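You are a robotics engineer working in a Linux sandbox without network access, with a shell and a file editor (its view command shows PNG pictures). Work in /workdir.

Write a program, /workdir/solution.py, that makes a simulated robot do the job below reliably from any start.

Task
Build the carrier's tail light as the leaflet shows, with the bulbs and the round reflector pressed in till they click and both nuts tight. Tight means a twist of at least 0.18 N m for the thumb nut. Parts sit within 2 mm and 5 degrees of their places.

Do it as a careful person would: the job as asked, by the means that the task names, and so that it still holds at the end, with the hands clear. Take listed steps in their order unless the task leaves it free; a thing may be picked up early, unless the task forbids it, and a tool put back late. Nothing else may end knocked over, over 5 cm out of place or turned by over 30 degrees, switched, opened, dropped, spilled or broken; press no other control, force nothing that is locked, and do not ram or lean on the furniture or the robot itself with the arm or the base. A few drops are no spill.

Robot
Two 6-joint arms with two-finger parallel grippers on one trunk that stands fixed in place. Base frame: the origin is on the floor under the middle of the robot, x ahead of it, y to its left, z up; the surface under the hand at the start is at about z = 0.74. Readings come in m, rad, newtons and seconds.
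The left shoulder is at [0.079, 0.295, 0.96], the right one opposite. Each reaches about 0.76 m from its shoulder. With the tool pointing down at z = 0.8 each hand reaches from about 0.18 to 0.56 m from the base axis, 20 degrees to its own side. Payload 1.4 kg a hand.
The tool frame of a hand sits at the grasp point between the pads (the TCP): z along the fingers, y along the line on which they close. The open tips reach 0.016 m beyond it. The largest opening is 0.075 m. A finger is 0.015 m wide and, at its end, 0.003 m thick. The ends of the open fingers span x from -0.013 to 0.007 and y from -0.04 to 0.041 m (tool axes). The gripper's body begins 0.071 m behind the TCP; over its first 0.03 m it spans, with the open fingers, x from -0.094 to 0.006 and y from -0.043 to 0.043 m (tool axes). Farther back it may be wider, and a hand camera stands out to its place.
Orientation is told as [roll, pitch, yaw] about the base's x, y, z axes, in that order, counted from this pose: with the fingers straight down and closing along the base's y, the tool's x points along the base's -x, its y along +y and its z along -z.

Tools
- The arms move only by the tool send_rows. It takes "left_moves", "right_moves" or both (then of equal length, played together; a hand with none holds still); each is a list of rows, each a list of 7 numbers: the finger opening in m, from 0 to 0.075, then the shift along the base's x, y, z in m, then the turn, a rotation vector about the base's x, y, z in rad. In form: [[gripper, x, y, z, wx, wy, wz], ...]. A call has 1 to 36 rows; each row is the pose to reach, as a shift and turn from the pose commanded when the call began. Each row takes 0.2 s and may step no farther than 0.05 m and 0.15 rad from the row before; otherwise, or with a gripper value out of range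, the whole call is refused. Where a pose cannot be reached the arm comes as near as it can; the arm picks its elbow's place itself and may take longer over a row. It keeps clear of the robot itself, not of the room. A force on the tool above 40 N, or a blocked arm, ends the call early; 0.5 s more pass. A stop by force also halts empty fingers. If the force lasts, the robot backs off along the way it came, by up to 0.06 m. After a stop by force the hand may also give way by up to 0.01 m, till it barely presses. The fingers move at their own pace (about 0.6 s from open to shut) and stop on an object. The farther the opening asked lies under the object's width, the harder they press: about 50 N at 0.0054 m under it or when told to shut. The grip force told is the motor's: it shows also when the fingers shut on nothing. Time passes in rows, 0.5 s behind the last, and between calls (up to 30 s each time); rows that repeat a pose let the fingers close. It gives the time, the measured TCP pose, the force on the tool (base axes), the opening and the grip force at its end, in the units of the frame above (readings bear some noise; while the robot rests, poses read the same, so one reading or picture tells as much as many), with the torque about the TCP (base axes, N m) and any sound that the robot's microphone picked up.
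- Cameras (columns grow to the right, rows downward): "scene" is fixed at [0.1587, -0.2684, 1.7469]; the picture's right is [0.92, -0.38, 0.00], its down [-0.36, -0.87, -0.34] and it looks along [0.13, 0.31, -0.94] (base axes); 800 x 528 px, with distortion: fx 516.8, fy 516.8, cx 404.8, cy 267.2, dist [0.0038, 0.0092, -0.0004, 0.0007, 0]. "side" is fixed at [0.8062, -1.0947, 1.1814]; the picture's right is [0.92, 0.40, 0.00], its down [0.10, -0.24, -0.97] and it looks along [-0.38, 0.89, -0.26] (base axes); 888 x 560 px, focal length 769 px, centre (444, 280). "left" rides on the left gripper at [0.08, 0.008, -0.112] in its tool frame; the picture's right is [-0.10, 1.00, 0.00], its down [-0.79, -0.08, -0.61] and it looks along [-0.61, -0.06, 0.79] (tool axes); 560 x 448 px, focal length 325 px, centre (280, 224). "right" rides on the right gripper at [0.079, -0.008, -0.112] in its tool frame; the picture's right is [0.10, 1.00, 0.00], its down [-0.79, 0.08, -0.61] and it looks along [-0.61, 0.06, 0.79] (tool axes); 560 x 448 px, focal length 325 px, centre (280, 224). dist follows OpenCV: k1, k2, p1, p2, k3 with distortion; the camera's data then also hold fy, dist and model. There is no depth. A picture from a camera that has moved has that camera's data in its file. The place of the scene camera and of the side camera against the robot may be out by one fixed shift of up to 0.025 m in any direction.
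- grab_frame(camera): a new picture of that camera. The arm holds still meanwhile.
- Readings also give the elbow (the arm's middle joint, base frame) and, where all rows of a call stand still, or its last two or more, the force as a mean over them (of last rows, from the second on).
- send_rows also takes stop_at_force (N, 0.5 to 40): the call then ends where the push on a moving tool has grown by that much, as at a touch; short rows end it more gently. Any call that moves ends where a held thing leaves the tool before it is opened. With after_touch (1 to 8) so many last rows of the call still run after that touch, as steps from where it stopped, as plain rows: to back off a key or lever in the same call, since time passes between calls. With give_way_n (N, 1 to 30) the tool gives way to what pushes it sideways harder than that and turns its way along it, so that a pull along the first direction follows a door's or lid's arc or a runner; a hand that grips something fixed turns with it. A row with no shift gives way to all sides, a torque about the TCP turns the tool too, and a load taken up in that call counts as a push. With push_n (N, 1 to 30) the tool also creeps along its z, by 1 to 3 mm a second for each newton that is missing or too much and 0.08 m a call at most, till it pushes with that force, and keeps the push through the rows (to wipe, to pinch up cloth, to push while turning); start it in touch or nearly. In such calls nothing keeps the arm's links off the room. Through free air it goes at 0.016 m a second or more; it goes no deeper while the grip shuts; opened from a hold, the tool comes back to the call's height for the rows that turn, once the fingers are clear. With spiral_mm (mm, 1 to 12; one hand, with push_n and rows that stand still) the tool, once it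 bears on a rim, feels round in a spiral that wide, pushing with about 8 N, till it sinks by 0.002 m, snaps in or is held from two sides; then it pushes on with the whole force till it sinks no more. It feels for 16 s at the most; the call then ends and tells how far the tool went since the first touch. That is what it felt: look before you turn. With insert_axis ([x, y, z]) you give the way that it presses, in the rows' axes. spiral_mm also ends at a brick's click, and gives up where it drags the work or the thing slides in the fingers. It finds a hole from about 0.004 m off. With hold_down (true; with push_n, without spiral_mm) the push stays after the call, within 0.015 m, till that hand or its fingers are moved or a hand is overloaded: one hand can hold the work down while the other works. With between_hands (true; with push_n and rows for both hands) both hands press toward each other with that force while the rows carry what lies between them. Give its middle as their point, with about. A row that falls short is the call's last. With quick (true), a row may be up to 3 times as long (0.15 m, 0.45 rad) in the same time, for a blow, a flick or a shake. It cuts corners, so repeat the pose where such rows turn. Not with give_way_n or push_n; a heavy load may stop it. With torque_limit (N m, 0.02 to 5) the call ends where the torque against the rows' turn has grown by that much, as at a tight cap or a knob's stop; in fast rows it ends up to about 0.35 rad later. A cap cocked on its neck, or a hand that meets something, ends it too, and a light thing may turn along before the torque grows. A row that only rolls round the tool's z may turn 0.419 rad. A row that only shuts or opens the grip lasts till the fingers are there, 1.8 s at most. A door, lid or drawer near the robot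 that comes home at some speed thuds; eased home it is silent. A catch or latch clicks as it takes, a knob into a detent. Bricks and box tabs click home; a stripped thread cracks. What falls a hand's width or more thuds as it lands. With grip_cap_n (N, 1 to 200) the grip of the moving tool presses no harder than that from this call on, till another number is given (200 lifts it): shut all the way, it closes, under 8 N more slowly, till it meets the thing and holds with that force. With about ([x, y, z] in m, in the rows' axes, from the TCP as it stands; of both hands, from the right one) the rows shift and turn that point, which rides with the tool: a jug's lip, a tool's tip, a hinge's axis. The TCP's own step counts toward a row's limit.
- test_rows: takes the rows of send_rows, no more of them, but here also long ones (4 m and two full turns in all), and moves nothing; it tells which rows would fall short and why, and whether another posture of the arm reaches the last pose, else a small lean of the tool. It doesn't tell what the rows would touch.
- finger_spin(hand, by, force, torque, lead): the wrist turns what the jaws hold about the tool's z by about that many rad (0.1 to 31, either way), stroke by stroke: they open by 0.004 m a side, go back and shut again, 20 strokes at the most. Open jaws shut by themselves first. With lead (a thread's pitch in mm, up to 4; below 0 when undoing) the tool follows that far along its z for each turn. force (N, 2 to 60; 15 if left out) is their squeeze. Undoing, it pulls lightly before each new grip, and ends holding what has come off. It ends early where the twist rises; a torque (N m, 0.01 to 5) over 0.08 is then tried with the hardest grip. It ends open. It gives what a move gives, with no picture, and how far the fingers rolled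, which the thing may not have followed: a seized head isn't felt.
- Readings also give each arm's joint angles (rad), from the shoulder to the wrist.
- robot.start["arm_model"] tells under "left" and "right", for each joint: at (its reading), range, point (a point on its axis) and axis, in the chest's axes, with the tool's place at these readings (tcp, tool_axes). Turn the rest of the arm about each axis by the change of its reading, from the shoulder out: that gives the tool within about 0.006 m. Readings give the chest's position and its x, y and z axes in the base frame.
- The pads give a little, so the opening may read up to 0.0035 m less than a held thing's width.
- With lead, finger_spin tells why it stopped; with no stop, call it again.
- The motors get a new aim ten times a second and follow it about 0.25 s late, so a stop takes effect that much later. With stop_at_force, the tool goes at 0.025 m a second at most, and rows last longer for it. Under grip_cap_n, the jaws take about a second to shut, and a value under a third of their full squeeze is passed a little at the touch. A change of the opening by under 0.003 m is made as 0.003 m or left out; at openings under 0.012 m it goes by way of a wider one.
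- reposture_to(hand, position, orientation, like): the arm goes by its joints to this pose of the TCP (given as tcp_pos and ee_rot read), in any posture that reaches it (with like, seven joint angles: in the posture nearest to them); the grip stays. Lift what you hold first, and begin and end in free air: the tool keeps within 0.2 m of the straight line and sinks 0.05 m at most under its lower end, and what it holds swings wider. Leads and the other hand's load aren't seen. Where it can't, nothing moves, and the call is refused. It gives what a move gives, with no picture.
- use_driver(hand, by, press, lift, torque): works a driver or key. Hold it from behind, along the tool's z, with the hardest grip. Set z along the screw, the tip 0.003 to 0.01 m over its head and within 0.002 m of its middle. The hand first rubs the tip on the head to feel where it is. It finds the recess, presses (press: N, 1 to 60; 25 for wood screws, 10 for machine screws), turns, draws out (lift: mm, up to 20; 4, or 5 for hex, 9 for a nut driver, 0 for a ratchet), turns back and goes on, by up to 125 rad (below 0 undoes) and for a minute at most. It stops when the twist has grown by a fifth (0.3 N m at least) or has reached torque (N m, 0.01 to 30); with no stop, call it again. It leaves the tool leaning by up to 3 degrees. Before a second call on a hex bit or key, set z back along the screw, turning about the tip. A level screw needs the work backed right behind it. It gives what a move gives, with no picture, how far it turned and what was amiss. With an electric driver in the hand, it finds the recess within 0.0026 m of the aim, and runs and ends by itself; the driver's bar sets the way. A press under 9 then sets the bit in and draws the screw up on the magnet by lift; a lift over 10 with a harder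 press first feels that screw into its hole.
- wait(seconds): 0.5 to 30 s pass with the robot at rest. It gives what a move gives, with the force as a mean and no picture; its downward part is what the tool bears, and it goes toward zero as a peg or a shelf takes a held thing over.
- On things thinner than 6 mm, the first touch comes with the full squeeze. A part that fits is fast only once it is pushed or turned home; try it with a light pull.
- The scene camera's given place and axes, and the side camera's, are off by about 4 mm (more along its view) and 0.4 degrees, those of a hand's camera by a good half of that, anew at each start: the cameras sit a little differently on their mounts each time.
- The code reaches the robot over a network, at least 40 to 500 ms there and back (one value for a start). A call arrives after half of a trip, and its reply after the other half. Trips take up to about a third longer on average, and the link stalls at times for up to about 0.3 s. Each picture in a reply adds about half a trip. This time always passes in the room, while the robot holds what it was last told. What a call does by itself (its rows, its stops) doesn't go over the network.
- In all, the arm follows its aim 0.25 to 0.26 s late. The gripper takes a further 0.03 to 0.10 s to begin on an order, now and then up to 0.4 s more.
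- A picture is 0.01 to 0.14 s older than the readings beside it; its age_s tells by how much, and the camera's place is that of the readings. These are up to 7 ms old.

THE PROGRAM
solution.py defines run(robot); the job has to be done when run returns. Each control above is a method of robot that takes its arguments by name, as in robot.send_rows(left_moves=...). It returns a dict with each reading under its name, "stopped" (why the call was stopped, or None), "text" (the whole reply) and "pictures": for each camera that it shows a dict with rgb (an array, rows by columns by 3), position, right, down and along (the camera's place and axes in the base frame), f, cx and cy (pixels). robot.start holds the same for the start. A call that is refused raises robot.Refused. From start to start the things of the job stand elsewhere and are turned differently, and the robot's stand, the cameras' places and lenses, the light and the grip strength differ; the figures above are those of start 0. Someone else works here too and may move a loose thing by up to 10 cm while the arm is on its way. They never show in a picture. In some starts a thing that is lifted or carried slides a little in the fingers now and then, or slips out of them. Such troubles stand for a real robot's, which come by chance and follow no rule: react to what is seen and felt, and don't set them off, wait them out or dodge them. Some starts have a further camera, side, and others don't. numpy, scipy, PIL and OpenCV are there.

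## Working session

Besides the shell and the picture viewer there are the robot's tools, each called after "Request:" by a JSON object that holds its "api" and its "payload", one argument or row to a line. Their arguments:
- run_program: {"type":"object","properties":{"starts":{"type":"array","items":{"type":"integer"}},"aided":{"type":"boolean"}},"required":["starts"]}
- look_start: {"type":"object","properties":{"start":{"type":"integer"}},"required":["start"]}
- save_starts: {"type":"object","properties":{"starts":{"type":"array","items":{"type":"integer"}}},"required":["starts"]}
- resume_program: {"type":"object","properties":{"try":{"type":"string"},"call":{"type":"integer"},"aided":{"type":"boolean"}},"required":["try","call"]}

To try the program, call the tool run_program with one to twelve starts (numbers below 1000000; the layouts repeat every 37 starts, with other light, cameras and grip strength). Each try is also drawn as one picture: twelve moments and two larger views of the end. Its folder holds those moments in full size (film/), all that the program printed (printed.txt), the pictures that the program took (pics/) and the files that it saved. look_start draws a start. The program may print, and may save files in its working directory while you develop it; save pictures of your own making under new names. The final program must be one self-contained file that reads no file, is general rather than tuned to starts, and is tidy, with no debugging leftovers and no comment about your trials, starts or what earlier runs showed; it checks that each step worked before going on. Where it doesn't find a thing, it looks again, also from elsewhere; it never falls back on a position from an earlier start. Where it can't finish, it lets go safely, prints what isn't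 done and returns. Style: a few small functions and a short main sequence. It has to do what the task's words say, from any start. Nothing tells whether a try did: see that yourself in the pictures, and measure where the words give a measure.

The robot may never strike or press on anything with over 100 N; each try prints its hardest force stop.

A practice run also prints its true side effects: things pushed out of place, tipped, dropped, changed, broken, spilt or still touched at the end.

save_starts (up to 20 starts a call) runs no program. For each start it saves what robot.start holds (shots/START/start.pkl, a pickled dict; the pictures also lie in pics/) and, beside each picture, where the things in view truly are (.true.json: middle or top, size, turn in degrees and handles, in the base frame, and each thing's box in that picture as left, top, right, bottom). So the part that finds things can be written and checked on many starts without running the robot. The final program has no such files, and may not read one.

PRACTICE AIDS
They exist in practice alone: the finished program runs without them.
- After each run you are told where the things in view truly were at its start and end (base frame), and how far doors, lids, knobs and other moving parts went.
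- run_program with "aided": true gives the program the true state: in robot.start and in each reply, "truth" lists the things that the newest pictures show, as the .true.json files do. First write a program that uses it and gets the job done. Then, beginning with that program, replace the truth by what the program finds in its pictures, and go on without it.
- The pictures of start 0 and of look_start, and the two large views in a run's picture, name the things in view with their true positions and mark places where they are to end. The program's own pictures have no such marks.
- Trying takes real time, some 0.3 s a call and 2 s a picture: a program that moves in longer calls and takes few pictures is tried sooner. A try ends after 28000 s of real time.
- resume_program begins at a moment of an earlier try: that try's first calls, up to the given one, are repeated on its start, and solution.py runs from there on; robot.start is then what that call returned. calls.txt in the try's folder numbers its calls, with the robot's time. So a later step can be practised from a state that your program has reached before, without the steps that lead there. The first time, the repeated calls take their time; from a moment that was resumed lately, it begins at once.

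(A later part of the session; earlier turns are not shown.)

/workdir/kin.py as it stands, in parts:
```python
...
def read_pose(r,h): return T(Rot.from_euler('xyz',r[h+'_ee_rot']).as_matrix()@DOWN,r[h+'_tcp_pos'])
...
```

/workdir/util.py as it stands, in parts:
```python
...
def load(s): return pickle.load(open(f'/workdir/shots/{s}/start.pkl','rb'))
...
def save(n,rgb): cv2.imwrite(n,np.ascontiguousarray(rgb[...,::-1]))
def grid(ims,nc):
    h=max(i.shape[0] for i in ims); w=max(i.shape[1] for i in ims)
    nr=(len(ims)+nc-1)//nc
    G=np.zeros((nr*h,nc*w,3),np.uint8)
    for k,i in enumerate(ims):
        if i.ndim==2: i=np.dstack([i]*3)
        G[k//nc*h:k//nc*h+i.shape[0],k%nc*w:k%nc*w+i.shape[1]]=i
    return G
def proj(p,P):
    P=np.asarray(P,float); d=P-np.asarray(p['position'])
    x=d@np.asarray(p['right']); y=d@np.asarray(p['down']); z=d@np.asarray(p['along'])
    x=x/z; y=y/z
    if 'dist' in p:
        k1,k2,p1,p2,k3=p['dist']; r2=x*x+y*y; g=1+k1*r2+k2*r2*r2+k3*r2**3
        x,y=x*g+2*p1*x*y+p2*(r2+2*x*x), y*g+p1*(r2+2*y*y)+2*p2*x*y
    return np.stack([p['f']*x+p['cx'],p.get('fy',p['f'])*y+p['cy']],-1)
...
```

```bash
cd /workdir; head -48 runs/005_start0/printed.txt | cut -c1-110 | awk 'NR<=4 || (NR>4 && NR<=48)' | sed 's/ 0.0749//' ; sed -n 49,52p runs/005_start0/printed.txt | cut -c1-150; ./py -c "
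from util import *
L=pickle.load(open('runs/005_start0/log.pkl','rb'))
P=[l['pictures'] for l in L if l['pictures']]
save('tmp/a.png',grid([P[k]['left']['rgb'] for k in (0,3,5)]+[P[k]['right']['rgb'] for k in (14,16,18)]+[P[k]['side']['rgb'][:448,200:760] for k in (14,16,18)],3))
"
```

```text
zero 1.0 [0. 0. 0.] [-0.1  0.1  0.2] [-2.3 -2.4 -1.7] [0.4, 0.1, 0.7] 
zero 0.9 [0. 0. 0.] [0. 0. 0.] [-2.3 -2.4 -1.7] [-0.2, 0.5, 0.8] 
zero 1.0 [0. 0. 0.] [0. 0. 0.] [-2.3 -2.4 -1.7] [-0.3, 0.5, 1.1] 
zero 0.9 [0. 0. 0.] [-0.1  0.1 -0.1] [-2.2 -2.5 -1.6] [-0.7, 0.8, 1.3] 
step 1.0 [1. 0. 0.] [-0.7  0.3 -1.2] [-0.5 -2.8 -0.4] [-0.9, 2.7, 0.8] 
step 0.9 [1. 0. 0.] [ 1.1 -0.6 -0.8] [-0.6 -2.2  0.4] [-2.3, 0.9, -0.3] 
step 0.9 [1. 0. 0.] [0.  0.  0.1] [ 0.4 -2.2  0.3] [-0.9, 0.8, -0.3] 
step 1.0 [1. 0. 0.] [ 0.9 -0.7 -0.7] [ 0.5 -1.5  1. ] [-1.3, 1.0, 0.6] 
step 0.9 [1. 0. 0.] [ 1.6 -0.2  0.6] [-0.1 -1.3  0.4] [-1.6, 0.6, 0.6] 
step 1.0 [1. 0. 0.] [ 0.8 -0.1 -0.3] [ 0.1 -1.2  0.7] [-1.4, 1.4, 1.0] 
step 1.0 [-1.  0.  0.] [ 0.  -0.1  0.1] [-0.9 -1.1  0.6] [-3.5, 1.0, 0.7] 
step 0.9 [-1.  0.  0.] [-0.7 -0.7  0.3] [-1.2 -0.4  0.3] [0.3, 1.3, -0.1] 
step 0.9 [-1.  0.  0.] [ 0.1  0.  -0.1] [-2.3 -0.4  0.4] [0.5, -0.2, -0.3] 
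step 1.0 [-1.  0.  0.] [-0.5  0.2 -0.2] [-2.8 -0.6  0.6] [2.2, 0.3, -0.9] 
step 0.9 [-1.  0.  0.] [-0.7 -0.8  0. ] [-3.1  0.2  0.6] [1.5, -0.4, -1.0] 
step 1.0 [-1.  0.  0.] [-2.   0.9 -0.5] [-2.1 -0.7  1.1] [2.4, -0.3, -0.6] 
step 1.0 [0. 1. 0.] [-0.5  0.9 -0.7] [-1.6 -0.6  1.8] [2.3, -0.8, -0.9] 
step 0.9 [0. 1. 0.] [-0.2  0.   0.1] [-1.4  0.4  1.7] [2.5, -1.4, -0.9] 
step 1.0 [0. 1. 0.] [-1.1  1.  -0.3] [-0.3  0.4  2. ] [2.2, -1.1, -1.9] 
step 0.9 [0. 1. 0.] [-0.4  0.5 -0.5] [0.1 0.9 2.5] [1.5, -0.5, -0.6] 
step 1.0 [0. 1. 0.] [0.  1.3 1.2] [0.1 0.6 1.3] [1.8, -1.9, -1.0] 
step 0.9 [0. 1. 0.] [ 0.  -0.1 -0.2] [0.1 1.7 1.5] [1.5, -1.6, -0.7] 
step 1.0 [ 0. -1.  0.] [0. 0. 0.] [0.1 0.7 1.5] [2.4, -2.4, -0.3] 
step 0.9 [ 0. -1.  0.] [-0.6 -0.6  0.2] [0.7 0.3 1.3] [2.1, -1.4, -0.6] 
step 1.0 [ 0. -1.  0.] [-0.1 -0.5 -0.1] [ 0.8 -0.2  1.4] [0.9, 0.0, -0.2] 
step 1.0 [ 0. -1.  0.] [-0.3 -0.1  0. ] [ 1.1 -1.1  1.4] [-0.3, 0.4, -0.2] 
step 0.9 [ 0. -1.  0.] [ 0.4 -0.1 -0.2] [ 0.7 -2.   1.6] [-1.2, 1.5, 0.2] 
step 1.0 [ 0. -1.  0.] [ 0.  -1.3  0.4] [ 0.7 -1.7  1.2] [-1.6, 1.8, -0.3] 
step 0.9 [0. 0. 1.] [-0.5 -0.2  0.6] [ 1.2 -1.5  1.6] [-1.1, 0.9, -1.6] 
step 1.0 [0. 0. 1.] [-0.4  0.6  0.3] [ 1.6 -2.1  2.3] [0.2, -0.1, -1.4] 
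step 0.9 [0. 0. 1.] [ 0.6 -0.5  0.3] [ 1.  -1.6  3. ] [-1.0, -0.2, -0.4] 
step 0.9 [0. 0. 1.] [0.2 0.  0.5] [ 0.8 -1.6  3.5] [-0.4, 1.3, -0.6] 
step 1.0 [0. 0. 1.] [-1.2 -0.4  1.9] [ 2.  -1.2  2.6] [0.2, -0.5, -1.9] 
step 0.9 [0. 0. 1.] [0.4 0.1 0.5] [ 1.6 -1.3  3.1] [0.4, -0.3, -0.6] 
step 1.1 [ 0.  0. -1.] [ 0.1 -0.1  0. ] [ 1.5 -1.2  2.1] [-0.7, -0.4, -1.4] 
step 0.9 [ 0.  0. -1.] [ 0.6  0.2 -0.6] [ 0.9 -1.4  1.7] [0.4, 0.2, -0.3] 
step 1.0 [ 0.  0. -1.] [-0.1 -0.2  0. ] [ 1.  -1.2  0.7] [-0.7, 0.2, -0.2] 
step 0.9 [ 0.  0. -1.] [ 0.3 -0.3 -0.1] [ 0.7 -0.9 -0.2] [-0.6, 0.9, -0.1] 
step 0.9 [ 0.  0. -1.] [1.  0.  0.3] [-0.3 -0.9 -1.5] [-0.2, 0.1, -0.8] 
step 1.0 [ 0.  0. -1.] [ 0.4 -0.8 -0.9] [-0.7 -0.1 -1.6] [0.4, -0.4, 0.3] 
slow 1.9 [4. 0. 0.] [ 2.4  0.  -1.7] [ 0.9 -0.1  0.1] [-0.9, 1.1, 0.5] 
slow 2.0 [-4.  0.  0.] [-3.   0.8 -0.6] [-0.1 -0.9  0.7] [1.5, -0.8, -0.7] 
slow 1.9 [0. 4. 0.] [-0.1  2.8 -1.6] [0.  0.3 2.3] [1.4, -1.4, -0.6] 
slow 2.0 [ 0. -4.  0.] [ 0.2 -2.2  0.8] [-0.2 -1.5  1.5] [1.8, -0.5, -0.1] 
slow 1.9 [0. 0. 4.] [-0.6 -0.6  1.9] [ 0.4 -0.9  3.6] [0.8, 0.2, -0.9] 
slow 2.0 [ 0.  0. -4.] [ 0.7 -0.2 -0.4] [-0.3 -0.7  0. ] [1.6, -0.3, -0.2] 
air2 1.1 [  0.   0. -30.] [-0.4  1.1 -1.1] [  0.1  -1.8 -28.9] [-0.7, 1.0, 0.0] stopped in row 1 (left 
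up 0.9 [ 0.  0. 30.] [ 0.6 -1.4 27.3] [-0.6  1.4  2.7] [-1.4, 0.4, -2.0] 
air4 1.2 [  0.   0. -30.] [ 1.  -0.2 -0.7] [ -1.6   1.6 -26.6] [1.6, -0.6, -1.0] 0.0749 stopped in row 1 (left hand): the force on the tool changed by
up 1.0 [ 0.  0. 30.] [-1.7  1.1 27.4] [ 1.7 -1.1  2.6] [-2.8, 3.3, -3.1] 0.0749 
air8 1.9 [  0.   0. -30.] [  1.7  -1.7 -24.4] [ 0.   0.6 -3. ] [1.2, -0.4, 2.5] 0.0749 
up 0.9 [ 0.  0. 30.] [-3.1  0.4 26.4] [3.1 0.2 0.6] [-0.2, 0.0, -3.2] 0.0749 
```

View /workdir/tmp/a.png

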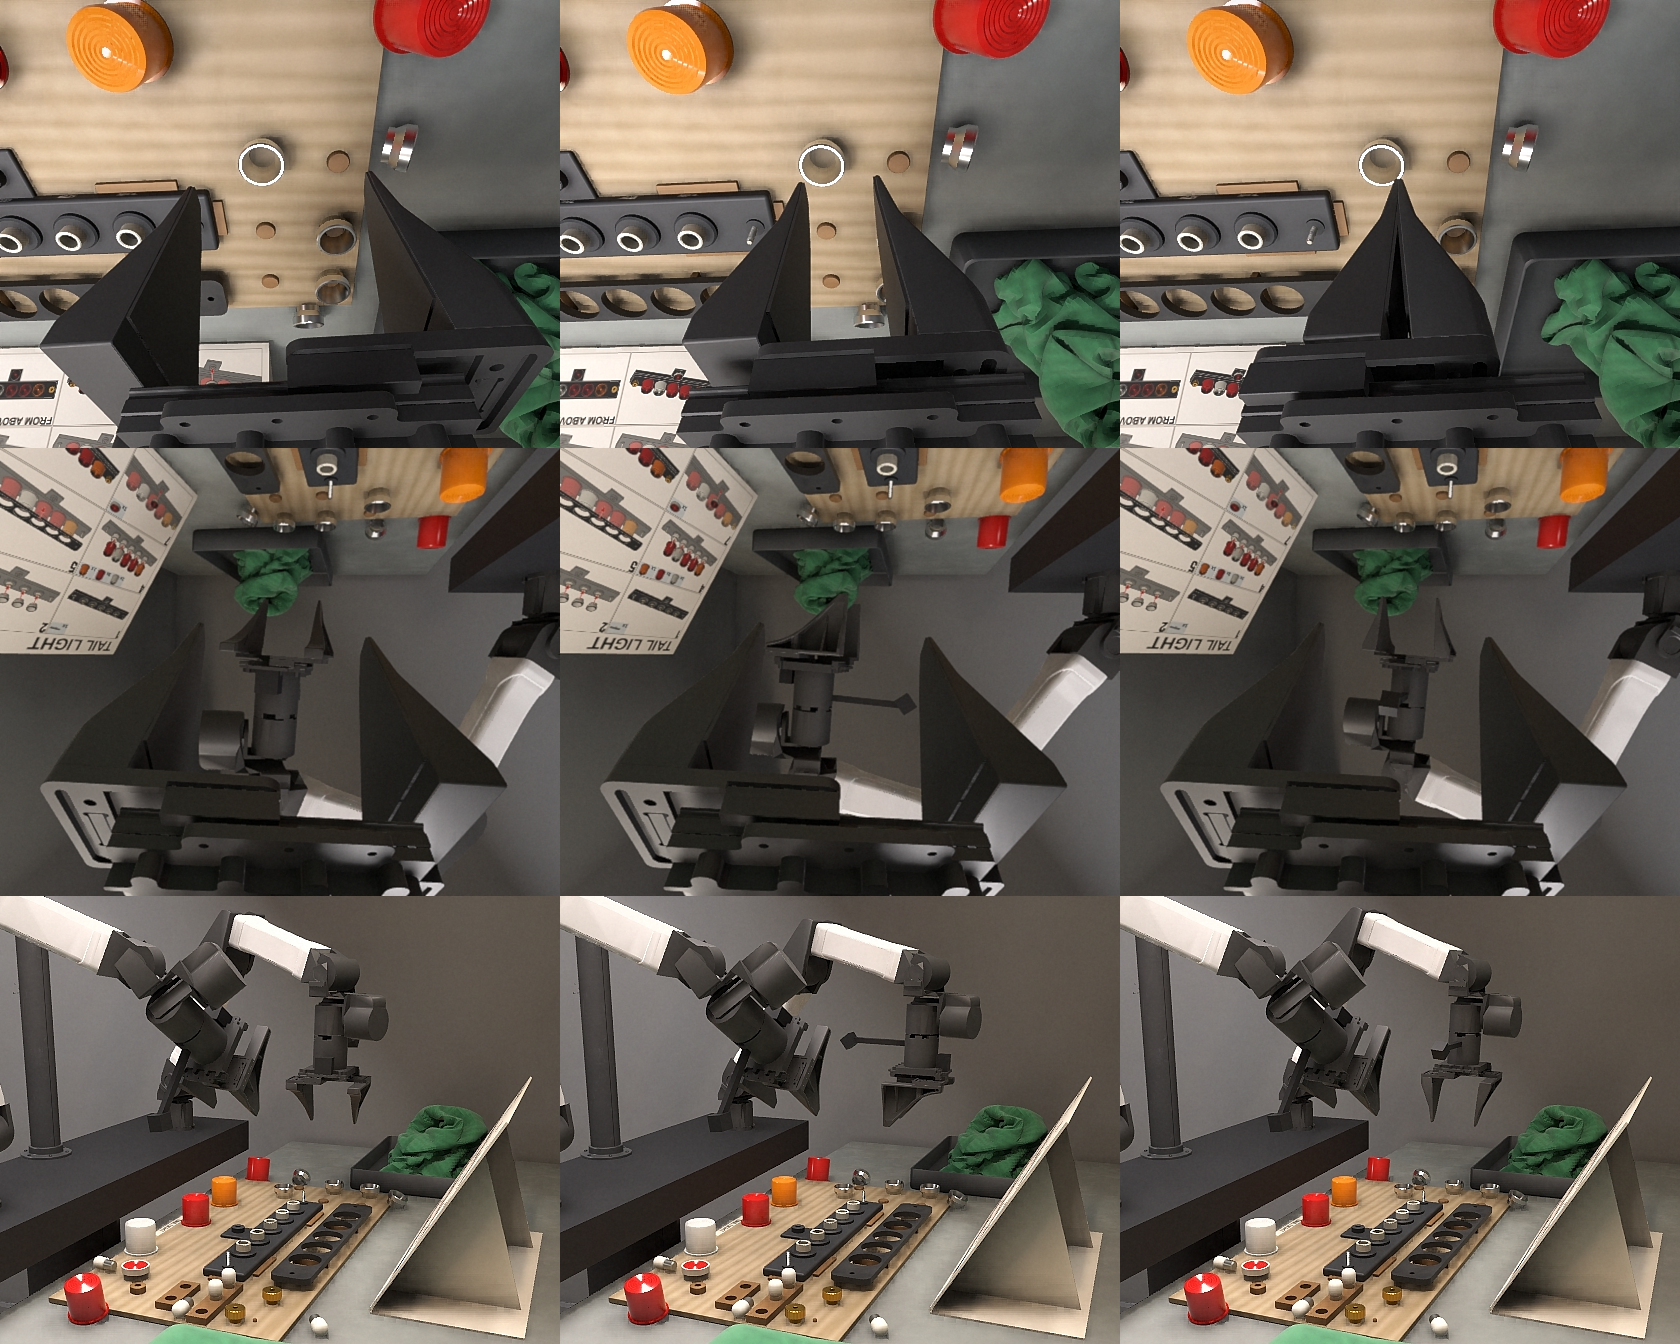

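```bash
cd /workdir; cat > tmp/g1.py <<'E'
from util import *; from kin import *
L=pickle.load(open('runs/005_start0/log.pkl','rb'))
P=[l for l in L if l['pictures']]
ims=[]
for k,ax in ((16,0),(18,1),(14,1)):
    l=P[k]; M=read_pose(l,'left'); p=l['pictures']['side']
    a=np.arange(-.13,.13,.0004); z=np.arange(-.27,.03,.0004); A,Zz=np.meshgrid(a,z); Q=np.zeros(A.shape+(3,)); Q[...,ax]=A; Q[...,2]=Zz
    if ax==0: Q[...,1]=-.04
    uv=proj(p,Q@M[:3,:3].T+M[:3,3]).astype(np.float32); im=cv2.remap(p['rgb'],uv[...,0],uv[...,1],cv2.INTER_CUBIC); im=(255*(im/255)**.6*1.2).clip(0,255).astype(np.uint8)
    for t in range(-12,13,2):
        for s in range(-26,3,2): cv2.circle(im,(int((t/100+.13)/.0004),int((s/100+.27)/.0004)),2 if t and s else 3,(0,255,0) if t and s else (255,0,0),-1)
    ims.append(im)
save('tmp/a.png',grid(ims,3))
# beam corners
d=load(0)['pictures']; 
def ray(p,uv): return np.array(p['along'])+np.array(p['right'])*(uv[0]-p['cx'])/p['f']+np.array(p['down'])*(uv[1]-p['cy'])/p['f']
def tri(obs):
    A=0;b=0
    for p,uv in obs:
        r=ray(p,uv); r/=np.linalg.norm(r); Q=np.eye(3)-np.outer(r,r); A=A+Q; b=b+Q@p['position']
    return np.linalg.solve(A,b).round(3)
print('beam top front left',tri([(d['scene'],(277,122)),(d['side'],(448,225))]))
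print('leaflet',tri([(d['scene'],(598,47)),(d['side'],(706,222))]),'TR',tri([(d['scene'],(736,248)),(d['side'],(730,181))]),'BR',tri([(d['scene'],(592,325)),(d['side'],(571,415))]))
for uv in ((497,154),(592,325)):
    r=ray(d['scene'],uv); print(d['scene']['position']+r*(.745-d['scene']['position'][2])/r[2])
E
./py tmp/g1.py
```

```text
beam top front left [0.164 0.408 0.869]
leaflet [0.73  0.236 0.969] TR [ 0.74  -0.19   1.053] BR [ 0.591 -0.191  0.756]
[0.58962601 0.23233493 0.745     ]
[ 0.59204191 -0.19123497  0.745     ]
```

View /workdir/tmp/a.png

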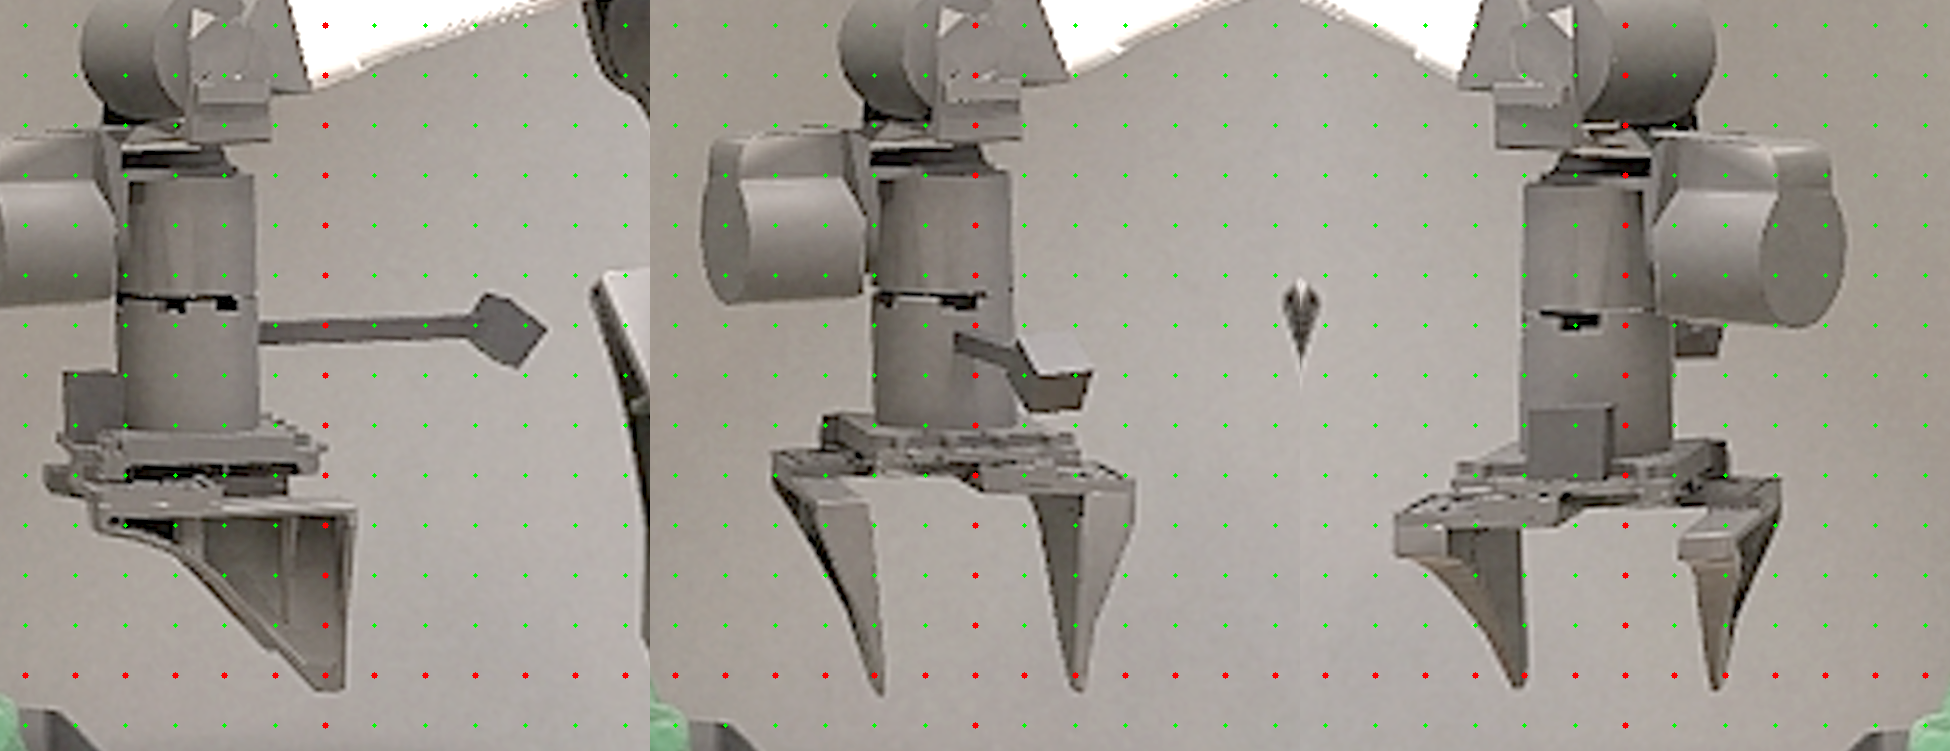

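```bash
cd /workdir && ls && cat kin.py && cat util.py
```

```text
__pycache__
ba.py
kin.py
pics
py
runs
shots
solution.py
start0
tmp
util.py
import numpy as np
from scipy.spatial.transform import Rotation as Rot
DOWN=np.diag([-1.,1,-1])
SIDE={'left':1,'right':-1}
UPPER,FORE,DROP,STEP=0.2640,0.2522,0.0740,0.0200
WRIST=np.array([-0.0439,0,-0.1662])
def rot(v): return Rot.from_rotvec(v).as_matrix()
def Rz(a): return rot([0,0,a])
def Ry(a): return rot([0,a,0])
def Rx(a): return rot([a,0,0])
def T(R=np.eye(3),p=(0,0,0)):
    M=np.eye(4); M[:3,:3]=R; M[:3,3]=p; return M
def tool(p,yaw=0,lean=0,side=0): return T(Rz(yaw)@Ry(-lean)@Rx(side)@DOWN,p)
def read_pose(r,h): return T(Rot.from_euler('xyz',r[h+'_ee_rot']).as_matrix()@DOWN,r[h+'_tcp_pos'])
def cam_pose(p): return T(np.array([p['right'],p['down'],p['along']]).T,p['position'])
def ik(M,h):
    """joint angles: heading, upper-arm elevation, elbow bend, wrist bend, side swing, roll"""
    R=M[...,:3,:3]; W=M[...,:3,3]+R@WRIST-[0.06,0.3*SIDE[h],0.96]
    a=np.arctan2(W[...,1],W[...,0]); c,s=np.cos(a),np.sin(a)
    z=R[...,:,2]; zf=c*z[...,0]+s*z[...,1]; zn=-s*z[...,0]+c*z[...,1]
    lean=np.arctan2(zf,-z[...,2]); swing=np.arcsin(np.clip(zn,-1,1))
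    e5=np.stack([np.cos(lean)*c,np.cos(lean)*s,np.sin(lean)],-1)
    roll=np.arctan2(-(R[...,:,1]*e5).sum(-1),-(R[...,:,0]*e5).sum(-1))
    u=np.hypot(W[...,0],W[...,1])-STEP-DROP*np.sin(lean); v=W[...,2]+DROP*np.cos(lean)
    d=np.hypot(u,v)
    bend=np.arccos(np.clip((d*d-UPPER**2-FORE**2)/(2*UPPER*FORE),-1,1))
    elev=np.arctan2(v,u)+np.arctan2(FORE*np.sin(bend),UPPER+FORE*np.cos(bend))
    return np.stack([a,elev,bend,lean-(elev-bend),swing,roll],-1)
def fk(q,h,all=False):
    M=T(Rz(q[0]),[0.06,0.3*SIDE[h],0.96]); F=[M]
    M=M@T(Ry(-q[1]),[STEP,0,0]); F.append(M)
    M=M@T(Ry(q[2]),[UPPER,0,0]); F.append(M)
    M=M@T(Ry(-q[3]),[FORE,0,0]); F.append(M)
    M=M@T(Rx(q[4]),[0,0,-DROP]); F.append(M)
    M=M@T(Rz(q[5])); F.append(M)
    M=M@T(DOWN)@T(p=-WRIST)
    return (M,F) if all else M
LO=np.array([-2.5,-0.45,0.15,-0.17,-1.5,-2.03]); HI=np.array([2.5,3.0,2.78,2.83,1.5,2.03])
def ok(q): return ((q>LO)&(q<HI)).all(-1)
def rows_for(C,poses,g):
    return [[g,*(P[:3,3]-C[:3,3]),*Rot.from_matrix(P[:3,:3]@C[:3,:3].T).as_rotvec()] for P in poses]
def line(A,B,v=0.045,w=0.14):
    d=B[:3,3]-A[:3,3]; r=Rot.from_matrix(B[:3,:3]@A[:3,:3].T).as_rotvec()
    n=int(max(np.linalg.norm(d)/v,np.linalg.norm(r)/w))+1
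    return [T(rot(r*k/n)@A[:3,:3],A[:3,3]+d*k/n) for k in range(1,n+1)]
import pickle,json,cv2,numpy as np
def load(s): return pickle.load(open(f'/workdir/shots/{s}/start.pkl','rb'))
def truth(s):
    out={}
    import glob
    for f in glob.glob(f'/workdir/shots/{s}/pics/*.true.json'):
        for t in json.load(open(f))['things']:
            out[(t['name'],tuple(t['centre']))]=t
    return list(out.values())
def save(n,rgb): cv2.imwrite(n,np.ascontiguousarray(rgb[...,::-1]))
def grid(ims,nc):
    h=max(i.shape[0] for i in ims); w=max(i.shape[1] for i in ims)
    nr=(len(ims)+nc-1)//nc
    G=np.zeros((nr*h,nc*w,3),np.uint8)
    for k,i in enumerate(ims):
        if i.ndim==2: i=np.dstack([i]*3)
        G[k//nc*h:k//nc*h+i.shape[0],k%nc*w:k%nc*w+i.shape[1]]=i
    return G
def proj(p,P):
    P=np.asarray(P,float); d=P-np.asarray(p['position'])
    x=d@np.asarray(p['right']); y=d@np.asarray(p['down']); z=d@np.asarray(p['along'])
    x=x/z; y=y/z
    if 'dist' in p:
        k1,k2,p1,p2,k3=p['dist']; r2=x*x+y*y; g=1+k1*r2+k2*r2*r2+k3*r2**3
        x,y=x*g+2*p1*x*y+p2*(r2+2*x*x), y*g+p1*(r2+2*y*y)+2*p2*x*y
    return np.stack([p['f']*x+p['cx'],p.get('fy',p['f'])*y+p['cy']],-1)
def ortho(p,x0,x1,y0,y1,z,res):
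    X,Y=np.meshgrid(np.arange(x1,x0,-res),np.arange(y1,y0,-res),indexing='ij')
    uv=proj(p,np.stack([X,Y,0*X+z],-1)).astype(np.float32)
    return cv2.remap(p['rgb'],uv[...,0],uv[...,1],cv2.INTER_CUBIC)
```

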